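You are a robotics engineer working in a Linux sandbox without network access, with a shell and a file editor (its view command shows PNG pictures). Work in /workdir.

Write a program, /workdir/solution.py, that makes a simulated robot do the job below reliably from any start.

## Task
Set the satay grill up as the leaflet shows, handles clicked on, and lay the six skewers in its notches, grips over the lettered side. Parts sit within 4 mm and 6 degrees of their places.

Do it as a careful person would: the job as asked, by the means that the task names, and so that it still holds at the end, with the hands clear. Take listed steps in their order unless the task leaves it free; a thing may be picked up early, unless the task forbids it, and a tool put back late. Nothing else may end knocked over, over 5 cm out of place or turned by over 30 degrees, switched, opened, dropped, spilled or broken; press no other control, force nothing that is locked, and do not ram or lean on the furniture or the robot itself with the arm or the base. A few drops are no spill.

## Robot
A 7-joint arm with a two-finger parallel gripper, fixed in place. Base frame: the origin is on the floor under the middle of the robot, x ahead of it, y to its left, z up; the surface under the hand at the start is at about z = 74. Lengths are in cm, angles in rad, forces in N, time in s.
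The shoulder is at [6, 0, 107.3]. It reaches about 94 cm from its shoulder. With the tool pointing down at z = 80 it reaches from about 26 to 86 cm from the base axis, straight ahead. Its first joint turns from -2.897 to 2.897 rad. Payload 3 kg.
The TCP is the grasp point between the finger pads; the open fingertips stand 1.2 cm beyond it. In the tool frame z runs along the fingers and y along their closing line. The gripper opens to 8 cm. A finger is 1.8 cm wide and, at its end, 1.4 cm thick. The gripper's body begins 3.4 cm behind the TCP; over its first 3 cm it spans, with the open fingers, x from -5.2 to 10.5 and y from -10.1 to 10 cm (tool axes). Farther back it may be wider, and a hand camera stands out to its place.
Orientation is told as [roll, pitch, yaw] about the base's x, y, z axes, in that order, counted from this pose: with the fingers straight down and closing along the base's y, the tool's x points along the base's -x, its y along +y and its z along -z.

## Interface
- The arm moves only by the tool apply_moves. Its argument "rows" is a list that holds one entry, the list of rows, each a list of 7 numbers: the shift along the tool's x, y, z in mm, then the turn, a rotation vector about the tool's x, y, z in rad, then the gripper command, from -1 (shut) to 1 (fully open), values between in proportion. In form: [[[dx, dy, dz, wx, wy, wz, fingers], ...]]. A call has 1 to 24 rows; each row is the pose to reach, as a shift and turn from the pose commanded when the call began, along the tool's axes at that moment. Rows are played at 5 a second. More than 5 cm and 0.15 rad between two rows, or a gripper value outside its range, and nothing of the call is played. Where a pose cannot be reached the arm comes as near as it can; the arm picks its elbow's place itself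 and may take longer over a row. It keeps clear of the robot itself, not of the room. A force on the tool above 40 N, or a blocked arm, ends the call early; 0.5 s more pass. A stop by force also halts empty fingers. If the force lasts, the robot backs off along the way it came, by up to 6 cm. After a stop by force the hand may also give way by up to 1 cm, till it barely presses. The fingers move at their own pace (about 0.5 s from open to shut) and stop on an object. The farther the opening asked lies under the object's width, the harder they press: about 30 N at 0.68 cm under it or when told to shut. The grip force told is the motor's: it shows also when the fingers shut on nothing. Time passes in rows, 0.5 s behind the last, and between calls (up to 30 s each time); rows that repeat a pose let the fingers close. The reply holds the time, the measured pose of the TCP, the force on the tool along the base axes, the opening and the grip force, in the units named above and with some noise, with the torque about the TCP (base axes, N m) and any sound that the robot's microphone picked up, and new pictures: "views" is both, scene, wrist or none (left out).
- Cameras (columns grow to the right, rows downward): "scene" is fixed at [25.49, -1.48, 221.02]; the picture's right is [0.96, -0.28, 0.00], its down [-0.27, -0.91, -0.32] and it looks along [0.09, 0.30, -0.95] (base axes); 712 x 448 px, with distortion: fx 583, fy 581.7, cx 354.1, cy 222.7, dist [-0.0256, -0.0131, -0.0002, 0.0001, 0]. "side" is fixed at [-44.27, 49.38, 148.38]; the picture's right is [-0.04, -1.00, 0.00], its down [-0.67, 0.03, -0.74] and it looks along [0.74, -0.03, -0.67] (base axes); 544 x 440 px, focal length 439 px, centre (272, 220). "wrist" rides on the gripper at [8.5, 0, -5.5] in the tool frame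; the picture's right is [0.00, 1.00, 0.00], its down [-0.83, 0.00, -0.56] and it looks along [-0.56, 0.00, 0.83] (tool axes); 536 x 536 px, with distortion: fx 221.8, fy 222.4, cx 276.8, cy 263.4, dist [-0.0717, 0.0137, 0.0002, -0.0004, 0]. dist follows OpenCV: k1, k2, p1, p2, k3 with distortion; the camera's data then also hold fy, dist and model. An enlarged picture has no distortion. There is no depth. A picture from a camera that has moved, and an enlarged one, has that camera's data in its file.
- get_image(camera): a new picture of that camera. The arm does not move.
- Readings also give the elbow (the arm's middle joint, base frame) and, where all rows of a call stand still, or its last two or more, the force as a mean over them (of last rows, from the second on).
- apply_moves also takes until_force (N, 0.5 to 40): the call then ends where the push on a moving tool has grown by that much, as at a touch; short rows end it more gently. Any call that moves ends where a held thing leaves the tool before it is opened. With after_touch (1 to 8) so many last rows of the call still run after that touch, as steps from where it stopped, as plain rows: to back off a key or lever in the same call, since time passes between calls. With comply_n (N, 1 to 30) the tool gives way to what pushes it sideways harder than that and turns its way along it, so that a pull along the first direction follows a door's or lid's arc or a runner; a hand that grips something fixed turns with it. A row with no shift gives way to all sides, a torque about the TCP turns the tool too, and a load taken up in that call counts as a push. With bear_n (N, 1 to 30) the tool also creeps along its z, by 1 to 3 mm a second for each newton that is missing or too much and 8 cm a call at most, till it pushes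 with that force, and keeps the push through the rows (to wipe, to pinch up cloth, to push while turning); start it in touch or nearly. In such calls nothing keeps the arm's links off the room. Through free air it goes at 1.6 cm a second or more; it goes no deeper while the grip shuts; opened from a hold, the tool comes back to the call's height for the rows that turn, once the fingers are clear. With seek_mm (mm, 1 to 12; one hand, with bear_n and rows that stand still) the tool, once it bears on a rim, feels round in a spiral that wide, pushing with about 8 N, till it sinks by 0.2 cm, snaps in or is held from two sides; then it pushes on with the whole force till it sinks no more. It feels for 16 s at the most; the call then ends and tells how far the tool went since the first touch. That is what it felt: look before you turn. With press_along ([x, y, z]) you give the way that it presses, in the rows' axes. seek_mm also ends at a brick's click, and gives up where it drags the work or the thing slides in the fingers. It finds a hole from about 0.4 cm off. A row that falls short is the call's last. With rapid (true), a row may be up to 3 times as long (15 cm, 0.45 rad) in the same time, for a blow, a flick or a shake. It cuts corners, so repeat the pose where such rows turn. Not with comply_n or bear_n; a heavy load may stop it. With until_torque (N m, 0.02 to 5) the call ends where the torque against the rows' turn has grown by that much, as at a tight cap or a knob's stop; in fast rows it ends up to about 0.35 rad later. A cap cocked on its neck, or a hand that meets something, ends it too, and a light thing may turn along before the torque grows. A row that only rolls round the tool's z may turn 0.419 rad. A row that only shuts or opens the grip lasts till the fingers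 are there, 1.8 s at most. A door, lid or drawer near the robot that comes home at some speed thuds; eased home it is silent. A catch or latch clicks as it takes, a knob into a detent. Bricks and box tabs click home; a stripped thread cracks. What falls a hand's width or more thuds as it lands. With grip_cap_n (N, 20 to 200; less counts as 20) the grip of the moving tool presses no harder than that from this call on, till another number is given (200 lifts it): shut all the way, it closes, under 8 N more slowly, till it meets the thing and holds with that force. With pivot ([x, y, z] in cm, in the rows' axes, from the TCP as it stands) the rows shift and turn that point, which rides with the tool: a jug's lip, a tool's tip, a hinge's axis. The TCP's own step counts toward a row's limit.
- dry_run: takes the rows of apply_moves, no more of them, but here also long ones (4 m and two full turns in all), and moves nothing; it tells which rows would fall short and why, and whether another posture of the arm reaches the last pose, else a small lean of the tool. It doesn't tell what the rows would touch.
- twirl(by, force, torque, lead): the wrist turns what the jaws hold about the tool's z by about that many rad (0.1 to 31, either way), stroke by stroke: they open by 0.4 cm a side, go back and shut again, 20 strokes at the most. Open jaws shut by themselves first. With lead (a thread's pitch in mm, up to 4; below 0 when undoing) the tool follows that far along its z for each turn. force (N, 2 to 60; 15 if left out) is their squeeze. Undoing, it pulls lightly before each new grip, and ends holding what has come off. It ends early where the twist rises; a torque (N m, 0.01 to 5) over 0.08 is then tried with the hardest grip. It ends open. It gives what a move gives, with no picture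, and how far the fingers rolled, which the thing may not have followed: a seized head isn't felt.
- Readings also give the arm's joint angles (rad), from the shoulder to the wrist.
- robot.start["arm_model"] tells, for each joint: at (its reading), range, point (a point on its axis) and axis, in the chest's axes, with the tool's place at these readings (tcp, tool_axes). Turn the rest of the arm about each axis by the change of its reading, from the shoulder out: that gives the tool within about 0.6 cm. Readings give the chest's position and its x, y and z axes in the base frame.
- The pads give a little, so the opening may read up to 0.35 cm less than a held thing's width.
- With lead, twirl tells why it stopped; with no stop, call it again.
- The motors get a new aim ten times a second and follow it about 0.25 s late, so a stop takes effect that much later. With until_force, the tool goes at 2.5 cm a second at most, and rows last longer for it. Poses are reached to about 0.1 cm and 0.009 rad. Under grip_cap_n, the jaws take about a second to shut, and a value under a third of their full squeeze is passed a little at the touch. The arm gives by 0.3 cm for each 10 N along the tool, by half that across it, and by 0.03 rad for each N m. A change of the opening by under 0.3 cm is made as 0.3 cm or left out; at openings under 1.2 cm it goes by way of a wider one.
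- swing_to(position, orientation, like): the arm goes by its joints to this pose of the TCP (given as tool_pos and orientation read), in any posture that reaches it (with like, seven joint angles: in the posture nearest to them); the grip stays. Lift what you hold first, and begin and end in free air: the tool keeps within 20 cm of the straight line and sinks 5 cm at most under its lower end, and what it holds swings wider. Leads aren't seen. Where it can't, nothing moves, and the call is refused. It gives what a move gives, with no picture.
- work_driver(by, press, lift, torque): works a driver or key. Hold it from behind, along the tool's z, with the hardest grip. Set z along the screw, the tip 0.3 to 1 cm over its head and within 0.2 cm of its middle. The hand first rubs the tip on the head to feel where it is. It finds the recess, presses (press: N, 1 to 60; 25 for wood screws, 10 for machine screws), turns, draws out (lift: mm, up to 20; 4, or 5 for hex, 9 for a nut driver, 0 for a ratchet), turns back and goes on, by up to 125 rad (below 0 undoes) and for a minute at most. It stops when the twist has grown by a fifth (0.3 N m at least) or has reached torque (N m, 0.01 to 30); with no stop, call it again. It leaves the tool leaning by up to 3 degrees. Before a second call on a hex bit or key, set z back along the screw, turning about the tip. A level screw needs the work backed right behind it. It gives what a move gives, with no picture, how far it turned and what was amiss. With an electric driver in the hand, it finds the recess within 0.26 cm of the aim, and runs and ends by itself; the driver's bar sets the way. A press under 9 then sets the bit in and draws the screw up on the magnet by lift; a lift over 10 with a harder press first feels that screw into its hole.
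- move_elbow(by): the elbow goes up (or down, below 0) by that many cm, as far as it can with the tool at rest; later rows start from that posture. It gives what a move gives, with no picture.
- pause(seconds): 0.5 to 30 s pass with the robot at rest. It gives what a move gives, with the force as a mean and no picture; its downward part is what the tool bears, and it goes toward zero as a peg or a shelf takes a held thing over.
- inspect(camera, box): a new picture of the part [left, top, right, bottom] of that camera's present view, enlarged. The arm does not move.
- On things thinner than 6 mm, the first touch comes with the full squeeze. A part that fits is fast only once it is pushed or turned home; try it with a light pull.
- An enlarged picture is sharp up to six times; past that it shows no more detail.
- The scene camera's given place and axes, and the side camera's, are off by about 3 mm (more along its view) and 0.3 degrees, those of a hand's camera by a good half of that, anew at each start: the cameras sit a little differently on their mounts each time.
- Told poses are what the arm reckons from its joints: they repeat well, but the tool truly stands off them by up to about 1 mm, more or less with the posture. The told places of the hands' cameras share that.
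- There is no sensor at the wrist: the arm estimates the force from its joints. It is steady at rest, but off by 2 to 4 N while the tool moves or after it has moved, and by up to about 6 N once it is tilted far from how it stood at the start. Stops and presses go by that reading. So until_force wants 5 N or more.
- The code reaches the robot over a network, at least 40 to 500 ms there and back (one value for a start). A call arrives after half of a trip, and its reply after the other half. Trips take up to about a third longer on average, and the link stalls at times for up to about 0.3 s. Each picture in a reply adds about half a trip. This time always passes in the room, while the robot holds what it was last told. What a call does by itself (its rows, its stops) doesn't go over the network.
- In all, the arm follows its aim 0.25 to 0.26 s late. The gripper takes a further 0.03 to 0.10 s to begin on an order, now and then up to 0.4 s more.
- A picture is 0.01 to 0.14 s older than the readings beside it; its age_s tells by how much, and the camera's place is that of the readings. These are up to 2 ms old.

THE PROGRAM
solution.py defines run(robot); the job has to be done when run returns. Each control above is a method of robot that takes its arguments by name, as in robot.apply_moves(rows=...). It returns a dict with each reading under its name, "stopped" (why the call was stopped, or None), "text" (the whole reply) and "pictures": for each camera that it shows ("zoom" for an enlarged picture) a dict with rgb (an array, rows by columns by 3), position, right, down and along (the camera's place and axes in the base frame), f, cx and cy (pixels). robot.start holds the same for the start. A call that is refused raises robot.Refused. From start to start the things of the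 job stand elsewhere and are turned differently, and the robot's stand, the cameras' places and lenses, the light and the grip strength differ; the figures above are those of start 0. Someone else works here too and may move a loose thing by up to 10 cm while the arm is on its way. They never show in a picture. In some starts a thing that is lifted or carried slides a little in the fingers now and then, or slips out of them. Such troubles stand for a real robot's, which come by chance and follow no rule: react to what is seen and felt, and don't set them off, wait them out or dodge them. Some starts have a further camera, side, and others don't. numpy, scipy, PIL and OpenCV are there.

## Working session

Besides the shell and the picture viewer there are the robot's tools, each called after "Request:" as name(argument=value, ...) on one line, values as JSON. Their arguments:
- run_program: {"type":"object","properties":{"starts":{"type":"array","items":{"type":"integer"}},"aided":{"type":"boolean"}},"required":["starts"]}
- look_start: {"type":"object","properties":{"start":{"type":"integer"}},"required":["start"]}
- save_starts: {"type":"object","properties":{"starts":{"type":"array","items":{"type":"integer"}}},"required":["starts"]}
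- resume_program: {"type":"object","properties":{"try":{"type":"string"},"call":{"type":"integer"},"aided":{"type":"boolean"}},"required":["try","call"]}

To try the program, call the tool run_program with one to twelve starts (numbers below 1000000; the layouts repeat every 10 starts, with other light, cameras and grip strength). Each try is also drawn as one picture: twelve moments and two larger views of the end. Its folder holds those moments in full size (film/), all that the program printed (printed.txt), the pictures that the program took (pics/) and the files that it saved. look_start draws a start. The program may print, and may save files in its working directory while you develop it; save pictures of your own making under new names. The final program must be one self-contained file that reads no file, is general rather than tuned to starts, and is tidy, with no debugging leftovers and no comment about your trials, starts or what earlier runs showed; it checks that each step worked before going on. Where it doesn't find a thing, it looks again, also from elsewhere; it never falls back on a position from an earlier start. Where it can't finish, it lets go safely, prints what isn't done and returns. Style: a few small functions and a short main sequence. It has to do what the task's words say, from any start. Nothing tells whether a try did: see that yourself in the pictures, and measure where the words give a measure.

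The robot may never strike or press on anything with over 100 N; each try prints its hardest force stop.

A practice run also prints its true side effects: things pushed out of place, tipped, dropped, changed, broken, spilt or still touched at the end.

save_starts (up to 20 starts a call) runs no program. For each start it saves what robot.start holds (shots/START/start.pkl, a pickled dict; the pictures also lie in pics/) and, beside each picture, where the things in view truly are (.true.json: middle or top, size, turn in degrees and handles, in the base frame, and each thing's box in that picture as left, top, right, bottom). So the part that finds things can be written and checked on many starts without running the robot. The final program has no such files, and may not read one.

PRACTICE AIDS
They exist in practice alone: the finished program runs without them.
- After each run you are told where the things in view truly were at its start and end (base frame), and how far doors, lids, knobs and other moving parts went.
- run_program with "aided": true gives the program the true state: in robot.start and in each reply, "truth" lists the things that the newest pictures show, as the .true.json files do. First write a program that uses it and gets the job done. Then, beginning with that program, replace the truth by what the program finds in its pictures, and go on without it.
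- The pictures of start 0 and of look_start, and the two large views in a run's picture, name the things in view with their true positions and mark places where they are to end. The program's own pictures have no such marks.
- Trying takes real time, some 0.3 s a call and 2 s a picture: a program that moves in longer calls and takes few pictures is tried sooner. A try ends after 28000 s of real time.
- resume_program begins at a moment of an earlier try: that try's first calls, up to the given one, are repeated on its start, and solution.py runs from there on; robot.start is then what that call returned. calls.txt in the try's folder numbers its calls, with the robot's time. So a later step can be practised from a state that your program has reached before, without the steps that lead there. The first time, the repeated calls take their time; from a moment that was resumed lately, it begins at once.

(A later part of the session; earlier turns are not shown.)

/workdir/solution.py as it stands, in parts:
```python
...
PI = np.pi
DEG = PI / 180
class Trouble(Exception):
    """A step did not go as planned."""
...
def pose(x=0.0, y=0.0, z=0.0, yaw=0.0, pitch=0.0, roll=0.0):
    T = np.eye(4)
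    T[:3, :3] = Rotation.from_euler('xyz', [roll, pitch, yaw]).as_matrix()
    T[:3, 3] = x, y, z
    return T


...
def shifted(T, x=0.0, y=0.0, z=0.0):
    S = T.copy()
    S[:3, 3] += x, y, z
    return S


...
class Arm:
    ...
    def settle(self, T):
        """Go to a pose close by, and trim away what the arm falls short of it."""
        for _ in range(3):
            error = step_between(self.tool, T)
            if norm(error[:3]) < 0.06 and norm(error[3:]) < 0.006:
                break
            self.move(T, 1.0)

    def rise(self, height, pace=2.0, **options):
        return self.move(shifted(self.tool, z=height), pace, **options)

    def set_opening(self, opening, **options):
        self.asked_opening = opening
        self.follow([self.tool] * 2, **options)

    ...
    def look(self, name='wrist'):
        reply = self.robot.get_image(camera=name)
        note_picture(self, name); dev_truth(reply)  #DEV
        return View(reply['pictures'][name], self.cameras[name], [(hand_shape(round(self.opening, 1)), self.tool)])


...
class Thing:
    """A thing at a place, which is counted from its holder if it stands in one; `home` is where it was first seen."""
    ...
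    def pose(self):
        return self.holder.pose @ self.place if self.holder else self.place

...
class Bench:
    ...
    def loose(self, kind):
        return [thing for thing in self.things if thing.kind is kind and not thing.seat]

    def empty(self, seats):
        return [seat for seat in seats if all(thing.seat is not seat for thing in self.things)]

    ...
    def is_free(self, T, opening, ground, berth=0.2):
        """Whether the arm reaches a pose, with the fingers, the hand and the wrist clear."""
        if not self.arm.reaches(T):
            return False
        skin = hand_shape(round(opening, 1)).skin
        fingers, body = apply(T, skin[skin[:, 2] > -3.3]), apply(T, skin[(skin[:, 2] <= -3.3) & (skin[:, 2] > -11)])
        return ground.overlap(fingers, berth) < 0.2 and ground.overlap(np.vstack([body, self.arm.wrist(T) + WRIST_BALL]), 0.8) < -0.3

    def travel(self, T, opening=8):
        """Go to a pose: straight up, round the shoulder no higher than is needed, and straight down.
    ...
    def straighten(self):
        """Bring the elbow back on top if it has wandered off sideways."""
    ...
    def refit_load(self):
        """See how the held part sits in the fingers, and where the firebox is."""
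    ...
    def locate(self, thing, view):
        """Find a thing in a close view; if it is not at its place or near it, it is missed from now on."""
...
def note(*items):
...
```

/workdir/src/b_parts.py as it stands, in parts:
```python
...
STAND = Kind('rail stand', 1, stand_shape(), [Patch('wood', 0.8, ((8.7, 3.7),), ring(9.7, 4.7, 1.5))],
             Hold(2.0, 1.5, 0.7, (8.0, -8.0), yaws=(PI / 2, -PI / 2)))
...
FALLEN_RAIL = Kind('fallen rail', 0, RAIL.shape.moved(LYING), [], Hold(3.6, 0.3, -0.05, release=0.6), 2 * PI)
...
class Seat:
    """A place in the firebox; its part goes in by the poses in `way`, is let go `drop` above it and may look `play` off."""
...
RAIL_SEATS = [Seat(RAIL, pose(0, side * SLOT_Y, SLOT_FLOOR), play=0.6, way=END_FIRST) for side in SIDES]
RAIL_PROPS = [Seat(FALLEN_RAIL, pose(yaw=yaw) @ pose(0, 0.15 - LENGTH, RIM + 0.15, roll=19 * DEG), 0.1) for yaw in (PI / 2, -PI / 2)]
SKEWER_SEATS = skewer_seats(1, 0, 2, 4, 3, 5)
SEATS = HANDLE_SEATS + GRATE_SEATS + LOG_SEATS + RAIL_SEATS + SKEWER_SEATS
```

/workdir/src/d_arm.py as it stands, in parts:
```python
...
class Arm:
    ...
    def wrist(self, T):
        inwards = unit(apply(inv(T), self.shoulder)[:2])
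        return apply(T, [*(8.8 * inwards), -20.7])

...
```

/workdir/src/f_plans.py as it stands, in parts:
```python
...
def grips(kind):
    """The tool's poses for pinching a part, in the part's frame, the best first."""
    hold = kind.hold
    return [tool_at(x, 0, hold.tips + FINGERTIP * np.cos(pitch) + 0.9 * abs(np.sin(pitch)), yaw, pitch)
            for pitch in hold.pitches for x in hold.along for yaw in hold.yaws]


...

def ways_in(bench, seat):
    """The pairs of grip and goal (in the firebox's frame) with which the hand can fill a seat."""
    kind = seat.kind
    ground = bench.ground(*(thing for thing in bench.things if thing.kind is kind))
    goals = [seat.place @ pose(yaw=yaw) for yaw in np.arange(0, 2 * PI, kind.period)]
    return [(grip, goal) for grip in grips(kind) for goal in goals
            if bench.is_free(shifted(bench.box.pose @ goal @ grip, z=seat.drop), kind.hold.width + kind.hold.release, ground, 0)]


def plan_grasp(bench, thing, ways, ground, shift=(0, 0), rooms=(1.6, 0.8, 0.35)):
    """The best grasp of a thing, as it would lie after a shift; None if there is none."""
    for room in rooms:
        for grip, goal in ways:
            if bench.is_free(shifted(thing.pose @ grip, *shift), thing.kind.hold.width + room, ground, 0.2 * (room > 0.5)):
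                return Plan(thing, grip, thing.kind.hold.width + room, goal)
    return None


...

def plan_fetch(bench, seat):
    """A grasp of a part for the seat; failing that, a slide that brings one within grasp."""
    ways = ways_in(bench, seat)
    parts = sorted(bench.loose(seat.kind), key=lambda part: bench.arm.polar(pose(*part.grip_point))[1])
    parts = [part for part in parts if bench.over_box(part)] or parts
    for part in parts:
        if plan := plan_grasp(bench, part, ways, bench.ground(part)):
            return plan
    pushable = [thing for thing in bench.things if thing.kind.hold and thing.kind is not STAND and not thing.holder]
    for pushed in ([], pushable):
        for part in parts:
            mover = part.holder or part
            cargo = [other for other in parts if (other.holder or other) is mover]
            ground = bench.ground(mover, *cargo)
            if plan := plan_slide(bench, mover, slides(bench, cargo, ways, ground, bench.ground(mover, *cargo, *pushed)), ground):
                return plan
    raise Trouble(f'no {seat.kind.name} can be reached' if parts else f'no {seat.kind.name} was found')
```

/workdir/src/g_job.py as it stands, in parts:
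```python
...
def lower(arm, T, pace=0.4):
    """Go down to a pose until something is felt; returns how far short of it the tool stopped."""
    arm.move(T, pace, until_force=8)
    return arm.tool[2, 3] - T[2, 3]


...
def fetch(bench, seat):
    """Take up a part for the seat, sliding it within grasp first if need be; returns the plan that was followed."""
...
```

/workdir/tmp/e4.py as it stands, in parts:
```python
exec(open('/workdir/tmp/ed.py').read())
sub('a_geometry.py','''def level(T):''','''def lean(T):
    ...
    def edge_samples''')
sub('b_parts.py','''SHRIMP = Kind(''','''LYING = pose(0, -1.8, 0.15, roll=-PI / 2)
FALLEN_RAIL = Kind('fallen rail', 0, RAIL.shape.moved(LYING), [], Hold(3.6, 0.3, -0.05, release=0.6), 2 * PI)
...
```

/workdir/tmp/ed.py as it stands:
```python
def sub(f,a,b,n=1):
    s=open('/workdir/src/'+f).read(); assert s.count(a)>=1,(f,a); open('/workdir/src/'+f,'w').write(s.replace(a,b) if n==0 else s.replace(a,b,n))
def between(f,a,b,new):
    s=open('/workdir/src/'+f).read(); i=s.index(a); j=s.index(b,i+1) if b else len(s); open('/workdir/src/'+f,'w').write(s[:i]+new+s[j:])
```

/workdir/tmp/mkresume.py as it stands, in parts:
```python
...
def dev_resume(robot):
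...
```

```bash
cd /workdir; cat src/g_job.py; cat tmp/devtail.py; cat tmp/mkresume.py; cat tmp/build.sh
```

```text
# ---------------------------------------------------------------- handling

def approach(bench, plan):
    """Bring the hand just over the planned spot; returns whether the thing is still where the plan took it to be."""
    arm, thing, planned = bench.arm, plan.thing, plan.tool
    bench.travel(shifted(planned, z=9), max(plan.opening, 4.0))
    for height in (3.5, 1.0):
        bench.locate(thing, arm.look())
        if distance(plan.tool, planned) > 1 or not bench.is_free(shifted(plan.tool, z=0.2), plan.opening - 0.2, bench.ground(thing), 0):
            return False
        arm.asked_opening = plan.opening if height < 2 else arm.asked_opening
        arm.move(shifted(plan.tool, z=max(height, thing.kind.hold.top - thing.kind.hold.tips + 0.6)))
    return True


def lower(arm, T, pace=0.4):
    """Go down to a pose until something is felt; returns how far short of it the tool stopped."""
    arm.move(T, pace, until_force=8)
    return arm.tool[2, 3] - T[2, 3]


def pinch(bench, plan):
    arm, hold = bench.arm, plan.thing.kind.hold
    arm.settle(shifted(plan.tool, z=arm.tool[2, 3] - plan.tool[2, 3]))
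    short = lower(arm, plan.tool)
    if short > 0.4:
        raise Trouble(f'the fingers met something beside the {plan.thing.kind.name}')
    arm.set_opening(hold.shut, grip_cap_n=hold.force)
    note('pinch', plan.thing.kind, short, arm.opening, arm.reply['finger_force'])  #DEV
    if not arm.grips(hold.width):
        arm.set_opening(plan.opening)
        raise Trouble(f'the {plan.thing.kind.name} was not caught')


def slide(bench, plan):
    """Draw a thing along the table."""
    arm = bench.arm
    if plan.opening:
        pinch(bench, plan)
    elif lower(arm, shifted(plan.tool, z=-0.8), 0.2) < 0.1:
        raise Trouble(f'the {plan.thing.kind.name} was not felt')
    else:
        arm.rise(-0.15)
    start = arm.tool
    arm.move(shifted(start, *plan.shift), 0.5, until_force=15)
    plan.thing.put(shifted(plan.thing.pose, *(arm.tool - start)[:2, 3]))
    if plan.opening:
        arm.set_opening(plan.opening)
    arm.rise(4)


def pick(bench, plan):
    thing = plan.thing
    pinch(bench, plan)
    bench.held, bench.grip = thing, shifted(plan.grip, z=bench.arm.tool[2, 3] - plan.tool[2, 3])
    bench.taken_from = thing.pose, thing.holder
    thing.put(thing.pose)


def let_go(bench, T, holder=None, seat=None):
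    """Open the fingers on the held part, which then lies at T, and draw them out."""
    arm, hold = bench.arm, bench.held.kind.hold
    bench.held.put(T, holder, seat)
    bench.held = None
    arm.set_opening(hold.width + hold.release)
    arm.rise(hold.top - hold.tips + 1, 1.0)


def set_down(bench, T, holder=None):
    bench.travel(shifted(T @ bench.grip, z=3))
    bench.arm.settle(shifted(T @ bench.grip, z=3))
    lower(bench.arm, T @ bench.grip)
    let_go(bench, T, holder)


def free_hand(bench):
    """Put a part that is still held back where it was taken from; one that has slipped is missed from now on."""
    arm, thing = bench.arm, bench.held
    if thing and arm.grips(thing.kind.hold.width):
        set_down(bench, *bench.taken_from)
    elif thing:
        thing.put(arm.tool @ inv(bench.grip))
        bench.forget(thing)
        bench.held = None
        arm.rise(5, 1.0)


def is_near(A, B, play):
    error = step_between(B, A)
    note('sits', error[:3], error[3:] / DEG)  #DEV
    return norm(error[:2]) < play and abs(error[2]) < 0.7 and norm(error[3:]) < 4 * DEG


def lay(bench, seat, goal):
    """Lower the held part into its seat, and let go once it is seen to be there."""
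    arm, thing = bench.arm, bench.held

    def at(offset):
        return bench.box.pose @ goal @ offset @ bench.grip

    entry = max(RIM + 0.8 - goal[2, 3], 1.5)
    bench.travel(at(pose(z=entry + 1.5)))
    if not bench.refit_load():
        bench.view_box()
        bench.travel(at(pose(z=entry + 1.5)))
    for nudge in ((0, 0), (0, 0.12), (0, -0.12)):
        arm.move(at(pose(z=entry)))
        bench.refit_load()
        for offset in seat.way or [pose(z=entry)]:
            arm.settle(at(pose(*nudge) @ offset))
        short = lower(arm, at(pose(*nudge, seat.drop)))
        bench.refit_load()
        note('lowered', short)  #DEV
        if short < 0.7 and is_near(thing.pose, bench.box.pose @ goal @ pose(z=seat.drop), 0.35):
            return let_go(bench, bench.box.pose @ goal, bench.box, seat)
        arm.rise(entry - seat.drop - short, 1.0)
    raise Trouble(f'the {thing.kind.name} does not go into its place')


def click_on(bench, handle):
    """Press a handle down its pegs with shut fingers, feeling round for them if it sits on top."""
    arm = bench.arm
    home = tool_at(*handle.grip_point + [0, 0, FINGERTIP], heading(arm.tool @ DOWN))
    arm.set_opening(0)
    for force, spiral in ((32, 6), (38, 10)):
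        arm.move(shifted(home, z=1.8), 1.0)
        arm.move(shifted(home, z=-1.2), 0.2, until_force=force)
        if not arm.heard('snap') and arm.reply['stopped']:
            arm.follow([arm.tool] * 3, bear_n=30, seek_mm=spiral)
        clicked = arm.heard('snap')
        note('press', clicked, arm.tool[2, 3] - home[2, 3], arm.reply['force'])  #DEV
        arm.rise(3, 1.0)
        if clicked:
            return
    bench.forget(handle)
    raise Trouble('a handle does not click on')


# ---------------------------------------------------------------- the job

def strays(bench, seats):
    """Look the firebox over; returns the parts that are not in these seats as they should be, with their fits."""
    parts, views = [thing for thing in bench.things if thing.seat in seats], []
    for twist in (0.0, 1.3):
        views.append(bench.view_box(twist))
        fits = {part: bench.refit(part, views, 0.8) for part in parts}
        for part, found in fits.items(): note('review', found, part.kind, 'off', inv(part.pose) @ found.pose)  #DEV
        parts = [part for part, found in fits.items() if not (found.good(0.4) and is_near(found.pose, part.pose, part.seat.play))]
        if not parts:
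            break
    return [(part, fits[part]) for part in parts]


def nudge(bench, part, goal):
    """Shift a part a little where it lies; returns whether that could be done."""
    shift, ground = (goal - part.pose)[:2, 3], bench.ground(part)
    plan = plan_grasp(bench, part, [(grip, None) for grip in grips(part.kind)], ground) or plan_slide(bench, part, [shift], ground)
    note('NUDGE', part.kind, shift, plan and plan.opening)  #DEV
    if plan and approach(bench, plan):
        slide(bench, replace(plan, shift=shift))
        return True
    return False


def review(bench, seats):
    """Nudge the parts that lie a little off their seats; one that is further off counts as loose again."""
    for _ in range(4):
        if not (wrong := strays(bench, seats)):
            return
        part, found = wrong[0]
        goal, seat = part.pose, part.seat
        part.put(found.pose)
        if not found.good(0.4):
            bench.forget(part)
            break
        if not (is_near(found.pose, goal, 1.2) and nudge(bench, part, goal)):
            break
        part.put(goal, bench.box, seat)
    raise Trouble(f'a {part.kind.name} is not in its place')


def fetch(bench, seat):
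    """Take up a part for the seat, sliding it within grasp first if need be; returns the plan that was followed."""
    bench.straighten()
    for _ in range(6):
        plan = plan_fetch(bench, seat)
        note('PLAN', plan.thing.kind, plan.thing.pose, 'grip', plan.grip @ DOWN, plan.opening, plan.shift)  #DEV
        if approach(bench, plan):
            if plan.shift is None:
                pick(bench, plan)
                return plan
            slide(bench, plan)
    raise Trouble(f'no {seat.kind.name} could be brought within grasp')


def fill(bench, seats):
    while empty := bench.empty(seats):
        plan = fetch(bench, empty[0])
        lay(bench, empty[0], plan.goal)
        if plan.thing.kind is HANDLE:
            click_on(bench, plan.thing)
        else:
            review(bench, seats)


def return_stand(bench):
    """Slide the rail stand back if it had to be drawn aside."""
    for _ in range(4):
        for stand in bench.loose(STAND):
            if distance(stand.pose, stand.home) < 1.5:
                return
            plan = plan_slide(bench, stand, [(stand.home - stand.pose)[:2, 3]], bench.ground(stand))
            if plan and approach(bench, plan):
                slide(bench, plan)
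    raise Trouble('the rail stand is not back in its place')


def insist(bench, step, *arguments):
    """Do a step; after a trouble, free the hand, look for what is missed and begin the step afresh."""
    for tries_left in reversed(range(8)):
        try:
            free_hand(bench)
            bench.search()
            return step(bench, *arguments)
        except Trouble as trouble:
            note('TROUBLE', trouble)  #DEV
            if not tries_left:
                raise
            print(f'Trying again: {trouble}')


def set_up(bench):
    bench.search(bench.find_box())
    for seats in (HANDLE_SEATS, GRATE_SEATS, LOG_SEATS, RAIL_SEATS):
        insist(bench, fill, seats)
    with suppress(Trouble):
        return_stand(bench)
    insist(bench, fill, SKEWER_SEATS)
    insist(bench, return_stand)


def run(robot):
    bench = Bench(robot)
    dev_start(robot, bench)  #DEV
    try:
        set_up(bench)
    except Trouble as trouble:
        with suppress(Trouble):
            free_hand(bench)
            bench.arm.rise(5)
        print(f'Stopped: {trouble}. Not in place:', ', '.join(seat.kind.name for seat in bench.empty(SEATS)) or 'no part')
    dev_end(robot, bench)  #DEV


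np.set_printoptions(precision=2, suppress=True, linewidth=200)
DEV = {'truth': {}, 'calls': 0, 'time': 0}
def six(T):
    r = Rotation.from_matrix(T[:3, :3]).as_euler('xyz', degrees=True)
    return np.r_[T[:3, 3], r[::-1]].round(2) + 0.0
def true_pose(t):
    n = t['name']; x, y, z = t['centre']; a = t['yaw'] * DEG
    if 'firebox' in n: return FIREBOX, pose(x, y, z - 5.1, a)
    if 'grate' in n: return GRATE, pose(x, y, z - 2.25, a + PI / 2)
    if 'log' in n: return LOG, pose(x, y, z - 1.7, a + PI / 2)
    if 'handle' in n: return HANDLE, pose(x, y, z - 1.2, a + PI / 2)
    if 'rail' in n: return RAIL, pose(x, y, z - 1.8, a)
    if 'skewer' in n: return (SHRIMP if 'shrimp' in n else VEGETABLE), pose(x, y, z, a + PI / 2) @ pose(2.4)
    return None, None
def note(*items):
    out = []
    for i, item in enumerate(items):
        if isinstance(item, Fit):
            out.append(f'{six(item.pose)} s={item.support:.2f} n={item.points}')
            if i + 1 < len(items) and isinstance(items[i + 1], Kind):
                kind = items[i + 1]
                near = [(T, t) for t in DEV['truth'] for k, T in [true_pose(t)] if k is kind]
                if near:
                    T, t = min(near, key=lambda p: distance(p[0], item.pose))
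                    e = six(inv(T) @ level(item.pose))[:4]
                    e[3] = (e[3] + kind.period / DEG / 2) % (kind.period / DEG) - kind.period / DEG / 2
                    out.append(f"err={e.round(1) + 0.0}" + (f" tilt={t['tilt']}" if t.get('tilt') else ''))
        elif isinstance(item, Kind): out.append(item.name)
        elif isinstance(item, np.ndarray) and item.shape == (4, 4): out.append(str(six(item)))
        elif isinstance(item, (float, np.floating)): out.append(f'{item:.3f}')
        else: out.append(str(item))
    line = f"[{DEV['calls']} {DEV['time']:.0f}s] " + ' '.join(' '.join(out).split()).replace('[ ', '[').replace(' ]', ']')
    if DEV.get('offline'): print(line)
    else:
        with open('log.txt', 'a') as f: f.write(line + '\n')
def note_reply(reply, goal):
    DEV['calls'] += 1; DEV['time'] = reply['time']
    extra = [line for line in reply['text'].split('\n') if line.split(':')[0] not in reply and not line.startswith('stops so far')]
    tool = tool_at(*reply['tool_pos'], *reply['orientation'][::-1]); err = step_between(goal, tool)
    if reply['stopped'] or reply.get('heard') or extra or norm(err[:3]) > 0.4 or norm(err[3:]) > 0.04:
        note('  reply', reply['stopped'] or '', reply.get('heard', ''), ' | '.join(extra)[:170], 'at', tool, 'off', err, 'F', reply['force'], 'q', np.array(reply['joint angles']))
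def note_picture(arm, name):
    DEV['calls'] += 1
    import json
    with open('looks.txt', 'a') as f:
        f.write(json.dumps([DEV['calls'], name, arm.opening, arm.tool.tolist(), arm.reply['elbow'], arm.cameras[name].mount.tolist(), dev_state()]) + '\n')
def dev_start(robot, bench):
    import json
    DEV['truth'] = robot.start.get('truth', []); json.dump(DEV['truth'], open('truth.json', 'w'))
    DEV['bench'] = bench
def dev_truth(reply):
    new = reply.get('truth') or []
    if new:
        DEV['truth'] = new
        import json
        with open('truths.txt', 'a') as f: f.write(json.dumps([DEV['calls'], new]) + '\n')
def dev_score(tr):
    B=[true_pose(t)[1] for t in tr if 'firebox' in t['name']][0]
    if DEV.get('bench') and abs(wrap(heading(B) - heading(DEV['bench'].box.pose))) > 2: B = B @ pose(yaw=PI)
    out = []; worst = 0
    for seat in SEATS:
        P = seat.place.copy()
        if seat.kind is LOG: P[0, 3] = np.sign(P[0, 3]) * (9.3 if abs(P[0, 3]) > 6 else 3.9)
        c = [(T, t) for t in tr for k, T in [true_pose(t)] if k is seat.kind]
        if not c: out.append(seat.kind.name[:4] + '?'); continue
        T, t = min(c, key=lambda p: distance(p[0], B @ P))
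        e = (inv(B) @ T)[:3, 3] - P[:3, 3]; a = ((heading(T) - heading(B @ P)) / DEG + seat.kind.period / DEG / 2) % (seat.kind.period / DEG) - seat.kind.period / DEG / 2
        worst = max(worst, norm(e))
        if norm(e) > 0.25 or abs(a) > 3 or t['tilt'] > 3: out.append(f"{seat.kind.name[:4]}{P[0, 3]:.0f} {e.round(1) + 0.0} a{a:.0f} t{t['tilt']}")
    return f'worst {worst:.2f} ' + '; '.join(out[:5])
def dev_end(robot, bench):
    if not robot.start.get('truth'): return note('END')
    tr = []
    for cam in bench.arm.cameras:
        tr += [t for t in robot.get_image(camera=cam).get('truth', []) if t['centre'] not in [u['centre'] for u in tr]]
    note('END', dev_score(tr))
def dev_state():
    b = DEV.get('bench')
    if not b: return None
    ix = lambda t: b.things.index(t) if t in b.things else None
    return dict(things=[(t.kind.name, t.place.tolist(), ix(t.holder)) for t in b.things], held=ix(b.held), grip=b.grip.tolist() if b.held else None, centre=b.centre.tolist())
def dev_drops(plan):
    """plan: {kind name: list of row numbers after the pick at which the fingers open}"""
    follow = Arm.follow; count = {'rows': 0, 'held': None}
    def dropping(arm, path, **options):
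        b = DEV.get('bench'); held = b and b.held
        if held is not count['held']: count.update(rows=0, held=held)
        rows = plan.get(held.kind.name.split()[-1]) if held else None
        if rows and not options and arm.reply['finger_force'] > 2.5:
            k = rows[0] - count['rows']; count['rows'] += len(path)
            if k < len(path):
                rows.pop(0); k = max(k, 0); tool = arm.tool; path = path[:k + 3][:24]
                grip = lambda i: (arm.asked_opening if i < k else min(arm.opening + 1.0, 8)) / 4 - 1
                arm.reply = arm.robot.apply_moves(rows=[[[*(step_between(tool, T) * [10, 10, 10, 1, 1, 1]).tolist(), grip(i)] for i, T in enumerate(path)]])
                DEV['calls'] += 1; note('FORCED DROP', held.kind, path[k])
                follow(arm, [arm.tool] * 2); return False
        return follow(arm, path, **options)
    Arm.follow = dropping
def dev_dice(robot):
    return np.random.default_rng(int(robot.start['pictures']['wrist']['rgb'].sum()))
# usage: mkresume.py run_start look_call experiment.py : solution.py = build + state at that look + experiment
exec(open('/workdir/tmp/dev.py').read())
L=Looks(sys.argv[1]); r=L.rows[L.calls.index(int(sys.argv[2]))]; b,v=replay(L,r[0])
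first=[q[6] for q in L.rows if q[6] and len(q[6]['things'])>10][0]
table=[c[:2].round(1).tolist() for n,P,h in first['things'] if h is None for c in apply(np.array(P),KINDS[n].shape.solids[0].corners)]
home=[P for n,P,h in first['things'] if n=='rail stand'][0]
st=dict(r[6],mount=r[5] if r[1]=='wrist' else None,greys={n:[g.tolist() for g in c.greys[:7]] for n,c in L.cams.items()},table=table,home=home,shoulder=b.arm.shoulder.tolist(),calls=r[0])
os.system('sh /workdir/tmp/build.sh')
open('/workdir/solution.py','a').write('\nSTATE='+repr(st)+'''
def dev_resume(robot):
    class R: start = dict(robot.start, pictures={'wrist': 0, 'scene': 0}, arm_model={'point': [0, 0]}, **{'chest position': STATE['shoulder']})
    b = Bench(R); b.arm.robot = robot; b.arm.reply = robot.pause(seconds=0.5); b.missing = []; dev_start(robot, b)
    K = {k.name: k for k in (FIREBOX, LEAFLET, BOARD, STAND, GRATE, HANDLE, LOG, RAIL, SHRIMP, VEGETABLE)}
    b.things = [Thing(K[n], np.array(P)) for n, P, h in STATE['things']]
    for t, (n, P, h) in zip(b.things, STATE['things']):
        t.holder = None if h is None else b.things[h]
        t.home = np.array(STATE['home']) if t.kind is STAND else t.place
        if h == 0: t.seat = min((s for s in SEATS if s.kind is t.kind), key=lambda s: distance(s.place, t.place))
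    b.box = b.things[0]; b.centre = np.array(STATE['centre']); b.table = STATE['table']
    b.arm.cameras['wrist'].mount = np.array(STATE['mount'])
    for n, g in STATE['greys'].items(): b.arm.cameras[n].greys = [np.array(x) for x in g]
    return b
'''+open(sys.argv[3]).read())
cd /workdir && cat src/[a-y]_*.py tmp/devtail.py > solution.py && python -c "import ast;ast.parse(open('solution.py').read())"
```

```bash
cd /workdir; ls; ls tries 2>/dev/null | tail -5; cat tmp/dev.py; cat tmp/t32.py; cat tmp/lg.sh; cat tmp/sum.sh; cat tmp/ed.py
```

```text
old
pics
runs
shots
solution.py
src
start0
tmp
import sys,json,pickle,glob,time
for _f in sorted(glob.glob('/workdir/src/[a-y]_*.py')): exec(compile(open(_f).read(),_f,'exec'))
np.set_printoptions(precision=2,suppress=True,linewidth=170)
def toolpose(pos,ori):
    T=np.eye(4); T[:3,:3]=Rotation.from_euler('xyz',ori).as_matrix()@np.diag([-1.,1,-1]); T[:3,3]=pos; return T
def oldview(run,name,cam,opening=8.0):
    d=pickle.load(open(f'/workdir/runs/{run}/{name}.pkl','rb'))
    return View(d['pic'],cam,[(hand_shape(opening),toolpose(d['tool_pos'],d['orientation']))])
def six(T):
    r=Rotation.from_matrix(T[:3,:3]).as_euler('xyz',degrees=True); return np.r_[T[:3,3],r[::-1]]
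def draw(view,items,scale=1,others=(),gamma=0.7):
    im=(255*(view.picture['rgb'][:,:,::-1]/255.)**gamma).astype(np.uint8)
    im=cv2.resize(im,None,fx=scale,fy=scale,interpolation=cv2.INTER_CUBIC)
    for shape,T in items:
        P,_,_,_=shape.outline(T,view.eye,[*view.hidden,*others])
        for u,v in (view.project(P)+0.5)*scale-0.5:
            if u>-100: cv2.circle(im,(int(round(u*16)),int(round(v*16))),14,(0,0,255),-1,cv2.LINE_AA,4)
    return im
def sheet(ims,cols,out='/workdir/tmp/a.png'):
    H=max(i.shape[0] for i in ims); W=max(i.shape[1] for i in ims); rows=(len(ims)+cols-1)//cols
    M=np.zeros((rows*H,cols*W,3),np.uint8)
    for k,i in enumerate(ims): M[k//cols*H:k//cols*H+i.shape[0],k%cols*W:k%cols*W+i.shape[1]]=i
    cv2.imwrite(out,M)
def residuals(shape,T,V,reach=0.3,sym=(1,1,0),least=12,others=()):
    R={}
    for v in V:
        lever,off,st,px=edge_candidates(v,shape,T,reach,others)
        if not len(px): continue
        P,al,out,m=shape.outline(T,v.eye,[*v.hidden,*others]); s=v.sees(P,6); P=apply(inv(T),P[s]); out=out[s]@T[:3,:3]; al=al[s]@T[:3,:3]
        b=(st*np.exp(-0.5*(off/(0.8*reach))**2)).argmax(1); r=off[np.arange(len(b)),b]; ok=st[np.arange(len(b)),b]>0.3
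        core=shape.samples[np.argmin(norm(P[:,None]-shape.samples[None,:,:3],axis=2),axis=1),:3]
        for p,o,a,x in zip(core[ok],out[ok],al[ok],r[ok]):
            k=np.abs(a).argmax(); sg=np.where(np.array(sym)>0,np.sign(p),1)
            if abs(a[k])<0.99: continue
            key=('xyz'[k],)+tuple(np.round(np.delete(p*sg,k),2).tolist())
            R.setdefault(key,[]).append(np.r_[np.delete(o*sg,k),x])
    for k,v in sorted(R.items()):
        v=np.array(v)
        if len(v)>least: print('   ',k,len(v),'move',np.linalg.solve(v[:,:2].T@v[:,:2]+0.3*np.eye(2),v[:,:2].T@v[:,2]),'n',v[:,:2].mean(0),'r',v[:,2].mean().round(3))
def vortho(view,T,u,v,w,ur,vr,s=40,gamma=0.6):
    us=np.arange(ur[0],ur[1],1/s); vs=np.arange(vr[1],vr[0],-1/s); X=np.zeros((len(vs),len(us),3))+w
    X[...,u]=us[None]; X[...,v]=vs[:,None]
    im=cv2.remap(view.picture['rgb'][:,:,::-1].copy(),view.project(apply(T,X)).astype(np.float32),None,cv2.INTER_CUBIC)
    im=(255*(im/255.)**gamma).astype(np.uint8)
    for a in range(int(np.ceil(ur[0])),int(ur[1])+1):
        if s<20 and a%5: continue
        for b in range(int(np.ceil(vr[0])),int(vr[1])+1):
          if s>=20 or b%5==0: cv2.drawMarker(im,(int(round((a-ur[0])*s)),int(round((vr[1]-b)*s))),(0,0,255),cv2.MARKER_CROSS,5)
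        cv2.putText(im,str(a),(int((a-ur[0])*s)-6,12),0,0.4,(0,255,255),1)
    for b in range(int(np.ceil(vr[0])),int(vr[1])+1): cv2.putText(im,str(b),(0,int((vr[1]-b)*s)+4),0,0.4,(0,255,255),1)
    return im
def shot(s,c):
    d=pickle.load(open(f'/workdir/shots/{s}/start.pkl','rb'))
    return View(d['pictures'][c],Camera(),[(hand_shape(8.0),toolpose(d['tool_pos'],d['orientation']))])
def truth(s):
    T={}
    for c in ('scene','wrist','side'):
        for t in json.load(open(f'/workdir/shots/{s}/pics/000_{c}.true.json'))['things']: T[(t['name'],tuple(t['centre']))]=t
    return list(T.values())
def true_poses(tr):
    out=[]
    for t in tr:
        n=t['name']; x,y,z=t['centre']; a=t['yaw']*DEG
        if 'firebox' in n: out.append((FIREBOX,pose(x,y,74,a)))
        elif 'grate' in n: out.append((GRATE,pose(x,y,z-2.25,a+PI/2)))
        elif 'log' in n: out.append((LOG,pose(x,y,z-1.7,a+PI/2)))
        elif 'handle' in n: out.append((HANDLE,pose(x,y,z-1.2,a+PI/2)))
        elif 'rail' in n: out.append((RAIL,pose(x,y,z-1.8,a)))
        elif 'skewer' in n: out.append((SHRIMP if 'shrimp' in n else VEGETABLE,pose(x,y,z,a+PI/2)@pose(2.4)))
    r=[T for k,T in out if k is RAIL]
    if len(r)==2: out.append((STAND,pose(*(r[0][:2,3]+r[1][:2,3])/2,74,heading(r[0]))))
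    return out
exec(open('/workdir/tmp/devtail.py').read()); DEV['offline']=True
import os
def rundir(name): return sorted(glob.glob(f'/workdir/runs/{name}' if '_' in str(name) else f'/workdir/runs/*_start{name}'))[-1]
def load_pic(f):
    d=json.load(open(f[:-4]+'.json')); d['rgb']=cv2.imread(f)[:,:,::-1].copy(); return d
class Looks:
    """views of a run by call number"""
    def __init__(s,name):
        s.dir=rundir(name); s.rows=[json.loads(l) for l in open(s.dir+'/looks.txt')]
        s.files=sorted((f for f in glob.glob(s.dir+'/pics/*.png') if not os.path.basename(f).startswith('000')),key=lambda f:int(os.path.basename(f).split('_')[0]))
        s.truths=dict(json.loads(l) for l in open(s.dir+'/truths.txt')) if os.path.exists(s.dir+'/truths.txt') else {}
        s.cams={'wrist':Camera(),'scene':Camera()}; s.calls=[r[0] for r in s.rows]
        for r in s.rows: s.cams[r[1]].mount=np.array(r[5])
        for c in s.calls[:12]: s[c]
        if os.path.exists(s.dir+'/truth.json'): DEV['truth']=json.load(open(s.dir+'/truth.json'))
    def __getitem__(s,call):
        i=s.calls.index(call); r=s.rows[i]
        v=View(load_pic(s.files[i]),s.cams[r[1]],[(hand_shape(round(r[2],1)),np.array(r[3]))]); v.name=r[1]; v.tool=np.array(r[3]); v.opening=r[2]; return v
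class FakeRobot:
    start=pickle.load(open('/workdir/shots/0/start.pkl','rb'))
def fake_bench(B):
    b=Bench(FakeRobot); b.missing=[]; b.box=Thing(FIREBOX,B); b.things=[b.box]; b.centre=B[:3,3].copy(); return b
def logged(name,key):
    import re
    for l in open(rundir(name)+'/log.txt'):
        if key in l:
            x,y,z,a,p,r=map(float,re.search(r'\[([^\]]*)\]',l.split(key)[1]).group(1).split()); yield int(l[1:].split()[0]),pose(x,y,z,a*DEG,p*DEG,r*DEG)
KINDS={k.name:k for k in (FIREBOX,LEAFLET,BOARD,STAND,GRATE,HANDLE,LOG,RAIL,SHRIMP,VEGETABLE)}
def replay(L,call):
    """bench as it was at a look, with arm.look giving that picture"""
    r=L.rows[L.calls.index(call)]; st=r[6]; b=Bench(FakeRobot); v=L[call]
    b.things=[Thing(KINDS[n],np.array(P)) for n,P,h in st['things']]
    for t,(n,P,h) in zip(b.things,st['things']): t.holder=None if h is None else b.things[h]
    b.box=b.things[0]; b.centre=np.array(st['centre']); b.arm.cameras=L.cams
    if st['held'] is not None: b.held=b.things[st['held']]; b.grip=np.array(st['grip'])
    T=v.tool; b.arm.reply=dict(tool_pos=T[:3,3],orientation=Rotation.from_matrix((T@DOWN)[:3,:3]).as_euler('xyz'),opening=v.opening)
    b.arm.look=lambda name='wrist': v
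    b.table=[c[:2] for t in b.things for c in apply(t.pose,t.kind.shape.solids[0].corners)]
    DEV['truth']=L.truths.get(call,DEV['truth']); DEV['calls']=call
    return b,v
def drawfit(view,shape,T,others=(),gamma=0.6,scale=1):
    im=draw(view,[],scale=scale,gamma=gamma)
    P,_,_,_=shape.outline(T,view.eye,[*view.hidden,*others]); P=P[view.sees(P,6)]
    lever,off,st,px=edge_candidates(view,shape,T,0.15,others)
    s=ramp((st*(np.abs(off)<(1.2*px+0.04)[:,None])).max(axis=1),0.15,0.45)
    for (u,v),k in zip((view.project(P)+0.5)*scale-0.5,s): cv2.circle(im,(int(round(u*16)),int(round(v*16))),20,(0,int(255*k),int(255*(1-k))),-1,cv2.LINE_AA,4)
    return im
exec(open('/workdir/tmp/dev.py').read())
L=Looks('027_start48'); calls=[296,298,300]
b,v=replay(L,300); views=[L[c] for c in calls]
lost=Thing(RAIL,pose(49.2,32.57,84,-96.58*DEG)); ground=b.ground(); t0=time.time(); fits=[]
for i,T in enumerate(scatter(lost.pose,5,0.6,120)):
  for yaw in (0,PI):
    G=T@pose(yaw=yaw); G=shifted(G,z=ground.overlap(apply(G,FALLEN_RAIL.shape.skin),0))
    fits.append(((i,yaw),fit(FALLEN_RAIL.shape,G,views,ASKEW,2.0,b.neighbours(lost))))
fits.sort(key=lambda f:-f[1].support); print(time.time()-t0)
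for g,f in fits[:8]: note(g,f)
sheet([drawfit(v,FALLEN_RAIL.shape,fits[0][1].pose,b.neighbours(lost))[:400,60:480] for v in views],3)
# usage: lg.sh start from-call to-call [grep -v pattern]
d=$(ls -d /workdir/runs/*$1 | tail -1)
awk -v a=${2:-0} -v b=${3:-9999} '{c=substr($1,2)+0; if (c>=a && c<=b) print}' $d/log.txt | grep -v -E "${4:-trial|sits|changed by as much}" | sed -E 's/refit box \[[^]]*\]/box/; s/(load|review) \[[^]]*\]/\1/; s/ firebox$//; s/ q \[.*//; s/ [0-9]+s\]/]/; s/; the commanded pose is now the measured one//' | cut -c1-${W:-170}
# usage: sum.sh run-number : troubles and the end of each start
for d in /workdir/runs/$1_start*; do echo "== ${d##*/}"; grep -E "TROUBLE|END|HUNTED|left the tool|thud|crack" $d/log.txt | sed -E 's/ q \[.*//; s/; the commanded pose is now the measured one//; s/ off \[[^]]*\] F.*//' | grep -v "TROUBLE the arm was stopped on its way (stopped in row [0-9]*: the held" | cut -c1-${W:-200} | head -${N:-12}; grep -A12 Traceback $d/printed.txt | tail -5; done
def sub(f,a,b,n=1):
    s=open('/workdir/src/'+f).read(); assert s.count(a)>=1,(f,a); open('/workdir/src/'+f,'w').write(s.replace(a,b) if n==0 else s.replace(a,b,n))
def between(f,a,b,new):
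    s=open('/workdir/src/'+f).read(); i=s.index(a); j=s.index(b,i+1) if b else len(s); open('/workdir/src/'+f,'w').write(s[:i]+new+s[j:])
```

```bash
cd /workdir; python tmp/t32.py; sh tmp/lg.sh 027_start48 280 305; sed -n '285,302p' runs/027_start48/calls.txt | cut -c1-150
```

```text
67.0830659866333
[300 0s] (102, 3.141592653589793) [46.03 33.81 74.11 83.06 -0.07 -3.75] s=0.81 n=967
[300 0s] (60, 3.141592653589793) [45.92 33.78 74.4 83.75 -2.36 2.2] s=0.64 n=864
[300 0s] (68, 3.141592653589793) [45.49 29.35 74.11 83.2 0.12 -3.84] s=0.62 n=970
[300 0s] (85, 3.141592653589793) [45.49 29.34 74.12 83.21 0.13 -3.84] s=0.62 n=966
[300 0s] (91, 3.141592653589793) [46.58 38.29 74.13 82.97 -0.14 -4.12] s=0.61 n=976
[300 0s] (102, 0) [46.01 33.84 74.07 -96.95 -0.13 1.39] s=0.53 n=1049
[300 0s] (87, 3.141592653589793) [45.84 33.85 74.71 82.07 3.19 3.78] s=0.52 n=930
[300 0s] (105, 3.141592653589793) [45.89 32.84 74.1 83.18 0.2 -2.92] s=0.50 n=925
[283] PLAN rail [42.48 36.19 74.63 82.73 0.08 0.02] grip [0. 0. 3.5 0. 0. 0.] 1.900 None
[286] locate [40.27 36.48 74.13 82.83 0.01 -0.01] s=0.99 n=167 rail stand
[286] locate [42.44 36.17 74.63 82.74 0.01 0.01] s=0.96 n=392 err=[0. 0. 0.1 -0.3] rail
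[288] locate [40.23 36.49 74.13 82.87 -0.08 -0.09] s=1.00 n=140 rail stand
[288] locate [42.41 36.15 74.63 82.7 -0.07 -0.06] s=0.97 n=393 err=[0. 0. 0.1 -0.3] rail
[291] pinch rail -0.052 0.280 25.400
[293] reply stopped in row 5: the held thing left the tool at [49.2 32.57 88.08 -96.58 0.4 -179.89] off [-16.27 18.2 1.73 0. -0.01 0.05] F [-0.8, -1.5, -0.3]
[293] TROUBLE the arm was stopped on its way (stopped in row 5: the held thing left the tool)
[300] finds rail []
[300] RUMMAGED [48.74 33.4 70.94 82.99 -0.03 -13.82] s=0.64 n=1281 err=[0.1 2.7 -1.4 0.] tilt=90 rail
285 465.4 s apply_moves
286 465.6 s get_image
287 467.3 s apply_moves
288 467.5 s get_image
289 469.3 s apply_moves
290 471.0 s apply_moves
291 472.3 s apply_moves
292 473.7 s apply_moves
293 475.2 s apply_moves
294 476.9 s apply_moves
295 481.6 s apply_moves
296 481.8 s get_image
297 486.3 s apply_moves
298 486.5 s get_image
299 491.0 s apply_moves
300 491.2 s get_image
301 522.2 s apply_moves
302 527.3 s apply_moves
```

View /workdir/tmp/a.png

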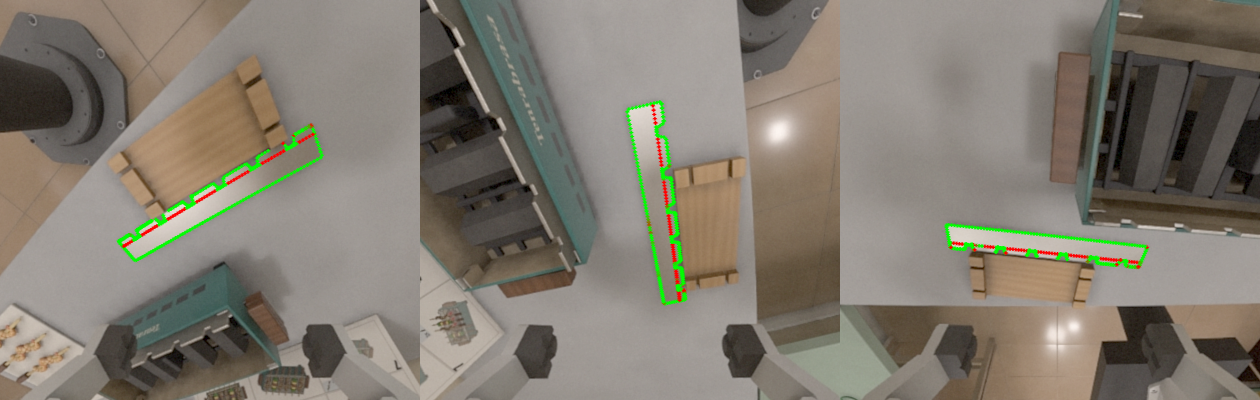

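```bash
cd /workdir; cp -r src old/src_v3; cat > tmp/e1.py <<'EOF'
exec(open('/workdir/tmp/ed.py').read())
between('b_parts.py','RAIL_PROPS =','SKEWER_SEATS =',"RAIL_PROPS = [Seat(FALLEN_RAIL, pose(yaw=yaw) @ pose(0, -4.2, 1.5)) for yaw in (0, PI)]\n")
between('f_plans.py','def ways_in','def plan_grasp','''def ways_in(bench, holder, seat):
    """The pairs of grip and goal (in the holder's frame) with which the hand can fill a seat."""
    kind = seat.kind
    ground = bench.ground(*(thing for thing in bench.things if thing.kind is kind))
    goals = [seat.place @ pose(yaw=yaw) for yaw in np.arange(0, 2 * PI, kind.period)]
    return [(grip, goal) for grip in grips(kind) for goal in goals
            if bench.is_free(shifted(holder.pose @ goal @ grip, z=seat.drop), kind.hold.width + kind.hold.release, ground, 0)]


''')
sub('f_plans.py','''def plan_fetch(bench, seat):
    """A grasp of a part for the seat; failing that, a slide that brings one within grasp."""
    ways = ways_in(bench, seat)
    parts = sorted(bench.loose(seat.kind),''','''def plan_fetch(bench, kind, ways):
    """A grasp of a part in one of these ways; failing that, a slide that brings one within grasp."""
    parts = sorted(bench.loose(kind),''')
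sub('f_plans.py',"raise Trouble(f'no {seat.kind.name} can be reached' if parts else f'no {seat.kind.name} was found')","raise Trouble(f'no {kind.name} can be reached' if parts else f'no {kind.name} was found')")
sub('g_job.py','''def fetch(bench, seat):
    """Take up a part for the seat, sliding it within grasp first if need be; returns the plan that was followed."""
    bench.straighten()
    for _ in range(6):
        plan = plan_fetch(bench, seat)''','''def fetch(bench, holder, *seats):
    """Take up a part for one of the seats, sliding it within grasp first if need be; returns the plan that was followed."""
    bench.straighten()
    kind, ways = seats[0].kind, [way for seat in seats for way in ways_in(bench, holder, seat)]
    for _ in range(6):
        plan = plan_fetch(bench, kind, ways)''')
sub('g_job.py',"raise Trouble(f'no {seat.kind.name} could be brought within grasp')","raise Trouble(f'no {kind.name} could be brought within grasp')")
sub('g_job.py',"plan = fetch(bench, empty[0])","plan = fetch(bench, bench.box, empty[0])")
EOF
python tmp/e1.py
cat > tmp/x1.py <<'EOF'
def run(robot):
    bench = dev_resume(robot); arm = bench.arm
    rail = Thing(FALLEN_RAIL, pose(46.03, 33.81, 74.11, 83.06 * DEG)); bench.things.append(rail)
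    stand = bench.loose(STAND)[0]
    try:
        plan = fetch(bench, stand, *RAIL_PROPS)
        bench.travel(shifted(stand.pose @ plan.goal @ bench.grip, z=4))
        bench.refit_load()
        bench.locate(stand, arm.look())
        T = stand.pose @ plan.goal
        arm.settle(shifted(T @ bench.grip, z=3)); note('short', lower(arm, T @ bench.grip))
        arm.look()
        arm.set_opening(4.4); robot.pause(seconds=1); arm.look(); arm.look('scene')
        arm.set_opening(0, grip_cap_n=20); note('shut', arm.opening, arm.reply['finger_force'], arm.reply['force']); arm.look()
        arm.rise(3, 0.5); note('up', arm.opening, arm.reply['finger_force'], arm.reply['force']); arm.look()
    except Trouble as t:
        note('TROUBLE', t)
EOF
python tmp/mkresume.py 027_start48 300 tmp/x1.py && python -c "import ast;ast.parse(open('solution.py').read())"; ls runs | tail -3
```

```text
027_start77
027_start78
027_start79
```

Request:
resume_program(try="027_start48", call=300, aided=true)

```text
start 48: the program ran to its end; ended at 544 s after 36 calls; force stops 0; side effects: none; picture: runs/028_start48/film.png
truly, at the start (base frame, cm): grill firebox middle [60.0, 15.6, 79.1], turned -94.0 degrees; fire grate middle [58.0, 41.7, 76.2], turned 0.0 degrees; charcoal log middle [49.2, 54.1, 75.7], turned 0.0 degrees; charcoal log middle [55.0, 53.1, 75.7], turned -2.0 degrees; charcoal log middle [62.1, 55.5, 75.7], turned -3.0 degrees; charcoal log middle [73.2, 54.8, 75.7], turned -147.0 degrees; notched rail middle [41.4, 18.1, 76.3], turned -98.0 degrees; notched rail middle [45.8, 17.5, 76.3], turned -98.0 degrees; shrimp skewer middle [40.8, -17.7, 75.5], turned -1.0 degrees; vegetable skewer middle [61.2, -17.9, 75.6], turned -1.0 degrees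; shrimp skewer middle [45.9, -17.7, 75.5], turned -1.0 degrees; shrimp skewer middle [51.0, -17.8, 75.5], turned -1.0 degrees; vegetable skewer middle [83.1, -12.5, 74.8], turned 163.0 degrees; shrimp skewer middle [56.1, -17.8, 75.5], turned -1.0 degrees; grill handle middle [57.9, 66.7, 75.2], turned 100.0 degrees; grill handle middle [40.5, 49.2, 75.2], turned 1.0 degrees
truly, at the end (base frame, cm): grill firebox middle [60.0, 15.6, 79.1], turned -94.0 degrees; fire grate middle [60.0, 15.6, 80.4], turned -94.0 degrees; charcoal log middle [60.7, 24.9, 80.5], turned -93.0 degrees; charcoal log middle [59.4, 6.3, 80.5], turned -94.0 degrees; charcoal log middle [60.3, 19.3, 80.5], turned -94.0 degrees; charcoal log middle [59.8, 11.8, 80.5], turned 86.0 degrees; notched rail middle [53.7, 15.9, 84.0], turned -94.0 degrees; notched rail middle [45.7, 35.7, 74.1], turned -99.0 degrees; shrimp skewer middle [40.8, -17.7, 75.5], turned -1.0 degrees; vegetable skewer middle [61.2, -17.9, 75.6], turned -1.0 degrees; shrimp skewer middle [45.9, -17.7, 75.5], turned -1.0 degrees; shrimp skewer middle [51.0, -17.8, 75.5], turned -1.0 degrees; vegetable skewer middle [83.1, -12.5, 74.8], turned 163.0 degrees; shrimp skewer middle [56.1, -17.8, 75.5], turned -1.0 degrees; grill handle middle [58.9, -0.7, 81.7], turned 86.0 degrees; grill handle middle [61.2, 31.8, 81.7], turned -95.0 degrees
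```

```bash
cd /workdir; W=220 sh tmp/lg.sh 028_start48 0 99 "trial"; ls runs/028_start48/pics; cat tmp/pics.py; cat runs/028_start48/printed.txt | tail
```

```text
[0] PLAN fallen rail [46.03 33.81 74.11 83.06 0. 0.] grip [0. 0. 1.5 -135. 0. 0.] 0.000 [4.5 5.36]
[3] locate [46.04 33.81 74.11 83.11 -0.01 0.02] s=0.83 n=336 fallen rail
[5] locate [46.05 33.82 74.11 83.28 -0.01 0.02] s=0.74 n=268 fallen rail
[7] reply stopped in row 9: the force on the tool changed by as much as was asked; the commanded pose now lies on the row's line, as far along as the tool got at [46.02 33.89 75.53 128.32 0.11 179.83] off [0.08 0.02 -0.7
[10] PLAN fallen rail [50.67 39.16 74.11 83.28 -0.01 0.02] grip [0. 0. 1.15 0. 0. 0.] 5.200 None
[13] locate [50.3 38.63 74.11 82.06 0.03 0.01] s=0.78 n=319 fallen rail
[15] locate [50.28 38.66 74.1 82.14 0.08 0.01] s=0.78 n=288 fallen rail
[20] pinch fallen rail 0.023 3.560 26.400
[23] load s=0.78 n=202 fallen rail moved [0.05 -0.01 0.01 0.29 -0.02 0.01]
[23] box s=1.00 n=20 err=[0. 0.2 0.1 0.1]
[24] locate [40.31 36.47 74.13 82.66 -0.13 -0.1] s=0.93 n=76 rail stand
[26] short 0.140
[31] shut 0.000 11.000 [-0.7, -1.9, -0.7]
[33] up 0.000 10.600 [0.1, -1.3, -0.8]
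339_wrist.json
339_wrist.png
343_wrist.json
343_wrist.png
345_wrist.json
345_wrist.png
354_wrist.json
354_wrist.png
356_wrist.json
356_wrist.png
364_wrist.json
364_wrist.png
365_wrist.json
365_wrist.png
369_wrist.json
369_wrist.png
372_wrist.json
372_wrist.png
373_scene.json
373_scene.png
375_wrist.json
375_wrist.png
377_wrist.json
377_wrist.png
# usage: pics.py start gamma call call ...   (wrist pictures of a run, brightened)
exec(open('/workdir/tmp/dev.py').read())
L=Looks(sys.argv[1]); ims=[]
for c in map(int,sys.argv[3:]):
    im=draw(L[c],[],gamma=float(sys.argv[2])); cv2.putText(im,str(c),(5,20),0,0.6,(0,255,255),2); ims.append(im[:460])
sheet(ims,min(3,len(ims)))
```

```bash
cd /workdir; cat > tmp/last.py <<'EOF'
# usage: last.py run n : the last n wrist pictures of a run
import sys,glob,cv2,numpy as np,os
d=sorted(glob.glob(f'/workdir/runs/{sys.argv[1]}*'))[-1]
f=sorted(glob.glob(d+'/pics/*wrist.png'),key=lambda f:int(os.path.basename(f).split('_')[0]))[-int(sys.argv[2]):]
ims=[]
for n in f:
    i=(255*(cv2.imread(n)/255.)**0.7).astype(np.uint8)[:460]; cv2.putText(i,os.path.basename(n)[:4],(5,20),0,0.6,(0,255,255),2); ims.append(i)
while len(ims)%3: ims.append(ims[0]*0)
cv2.imwrite('/workdir/tmp/a.png',np.vstack([np.hstack(ims[i:i+3]) for i in range(0,len(ims),3)]))
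EOF
python tmp/last.py 028 6
```

```text
(no output)
```

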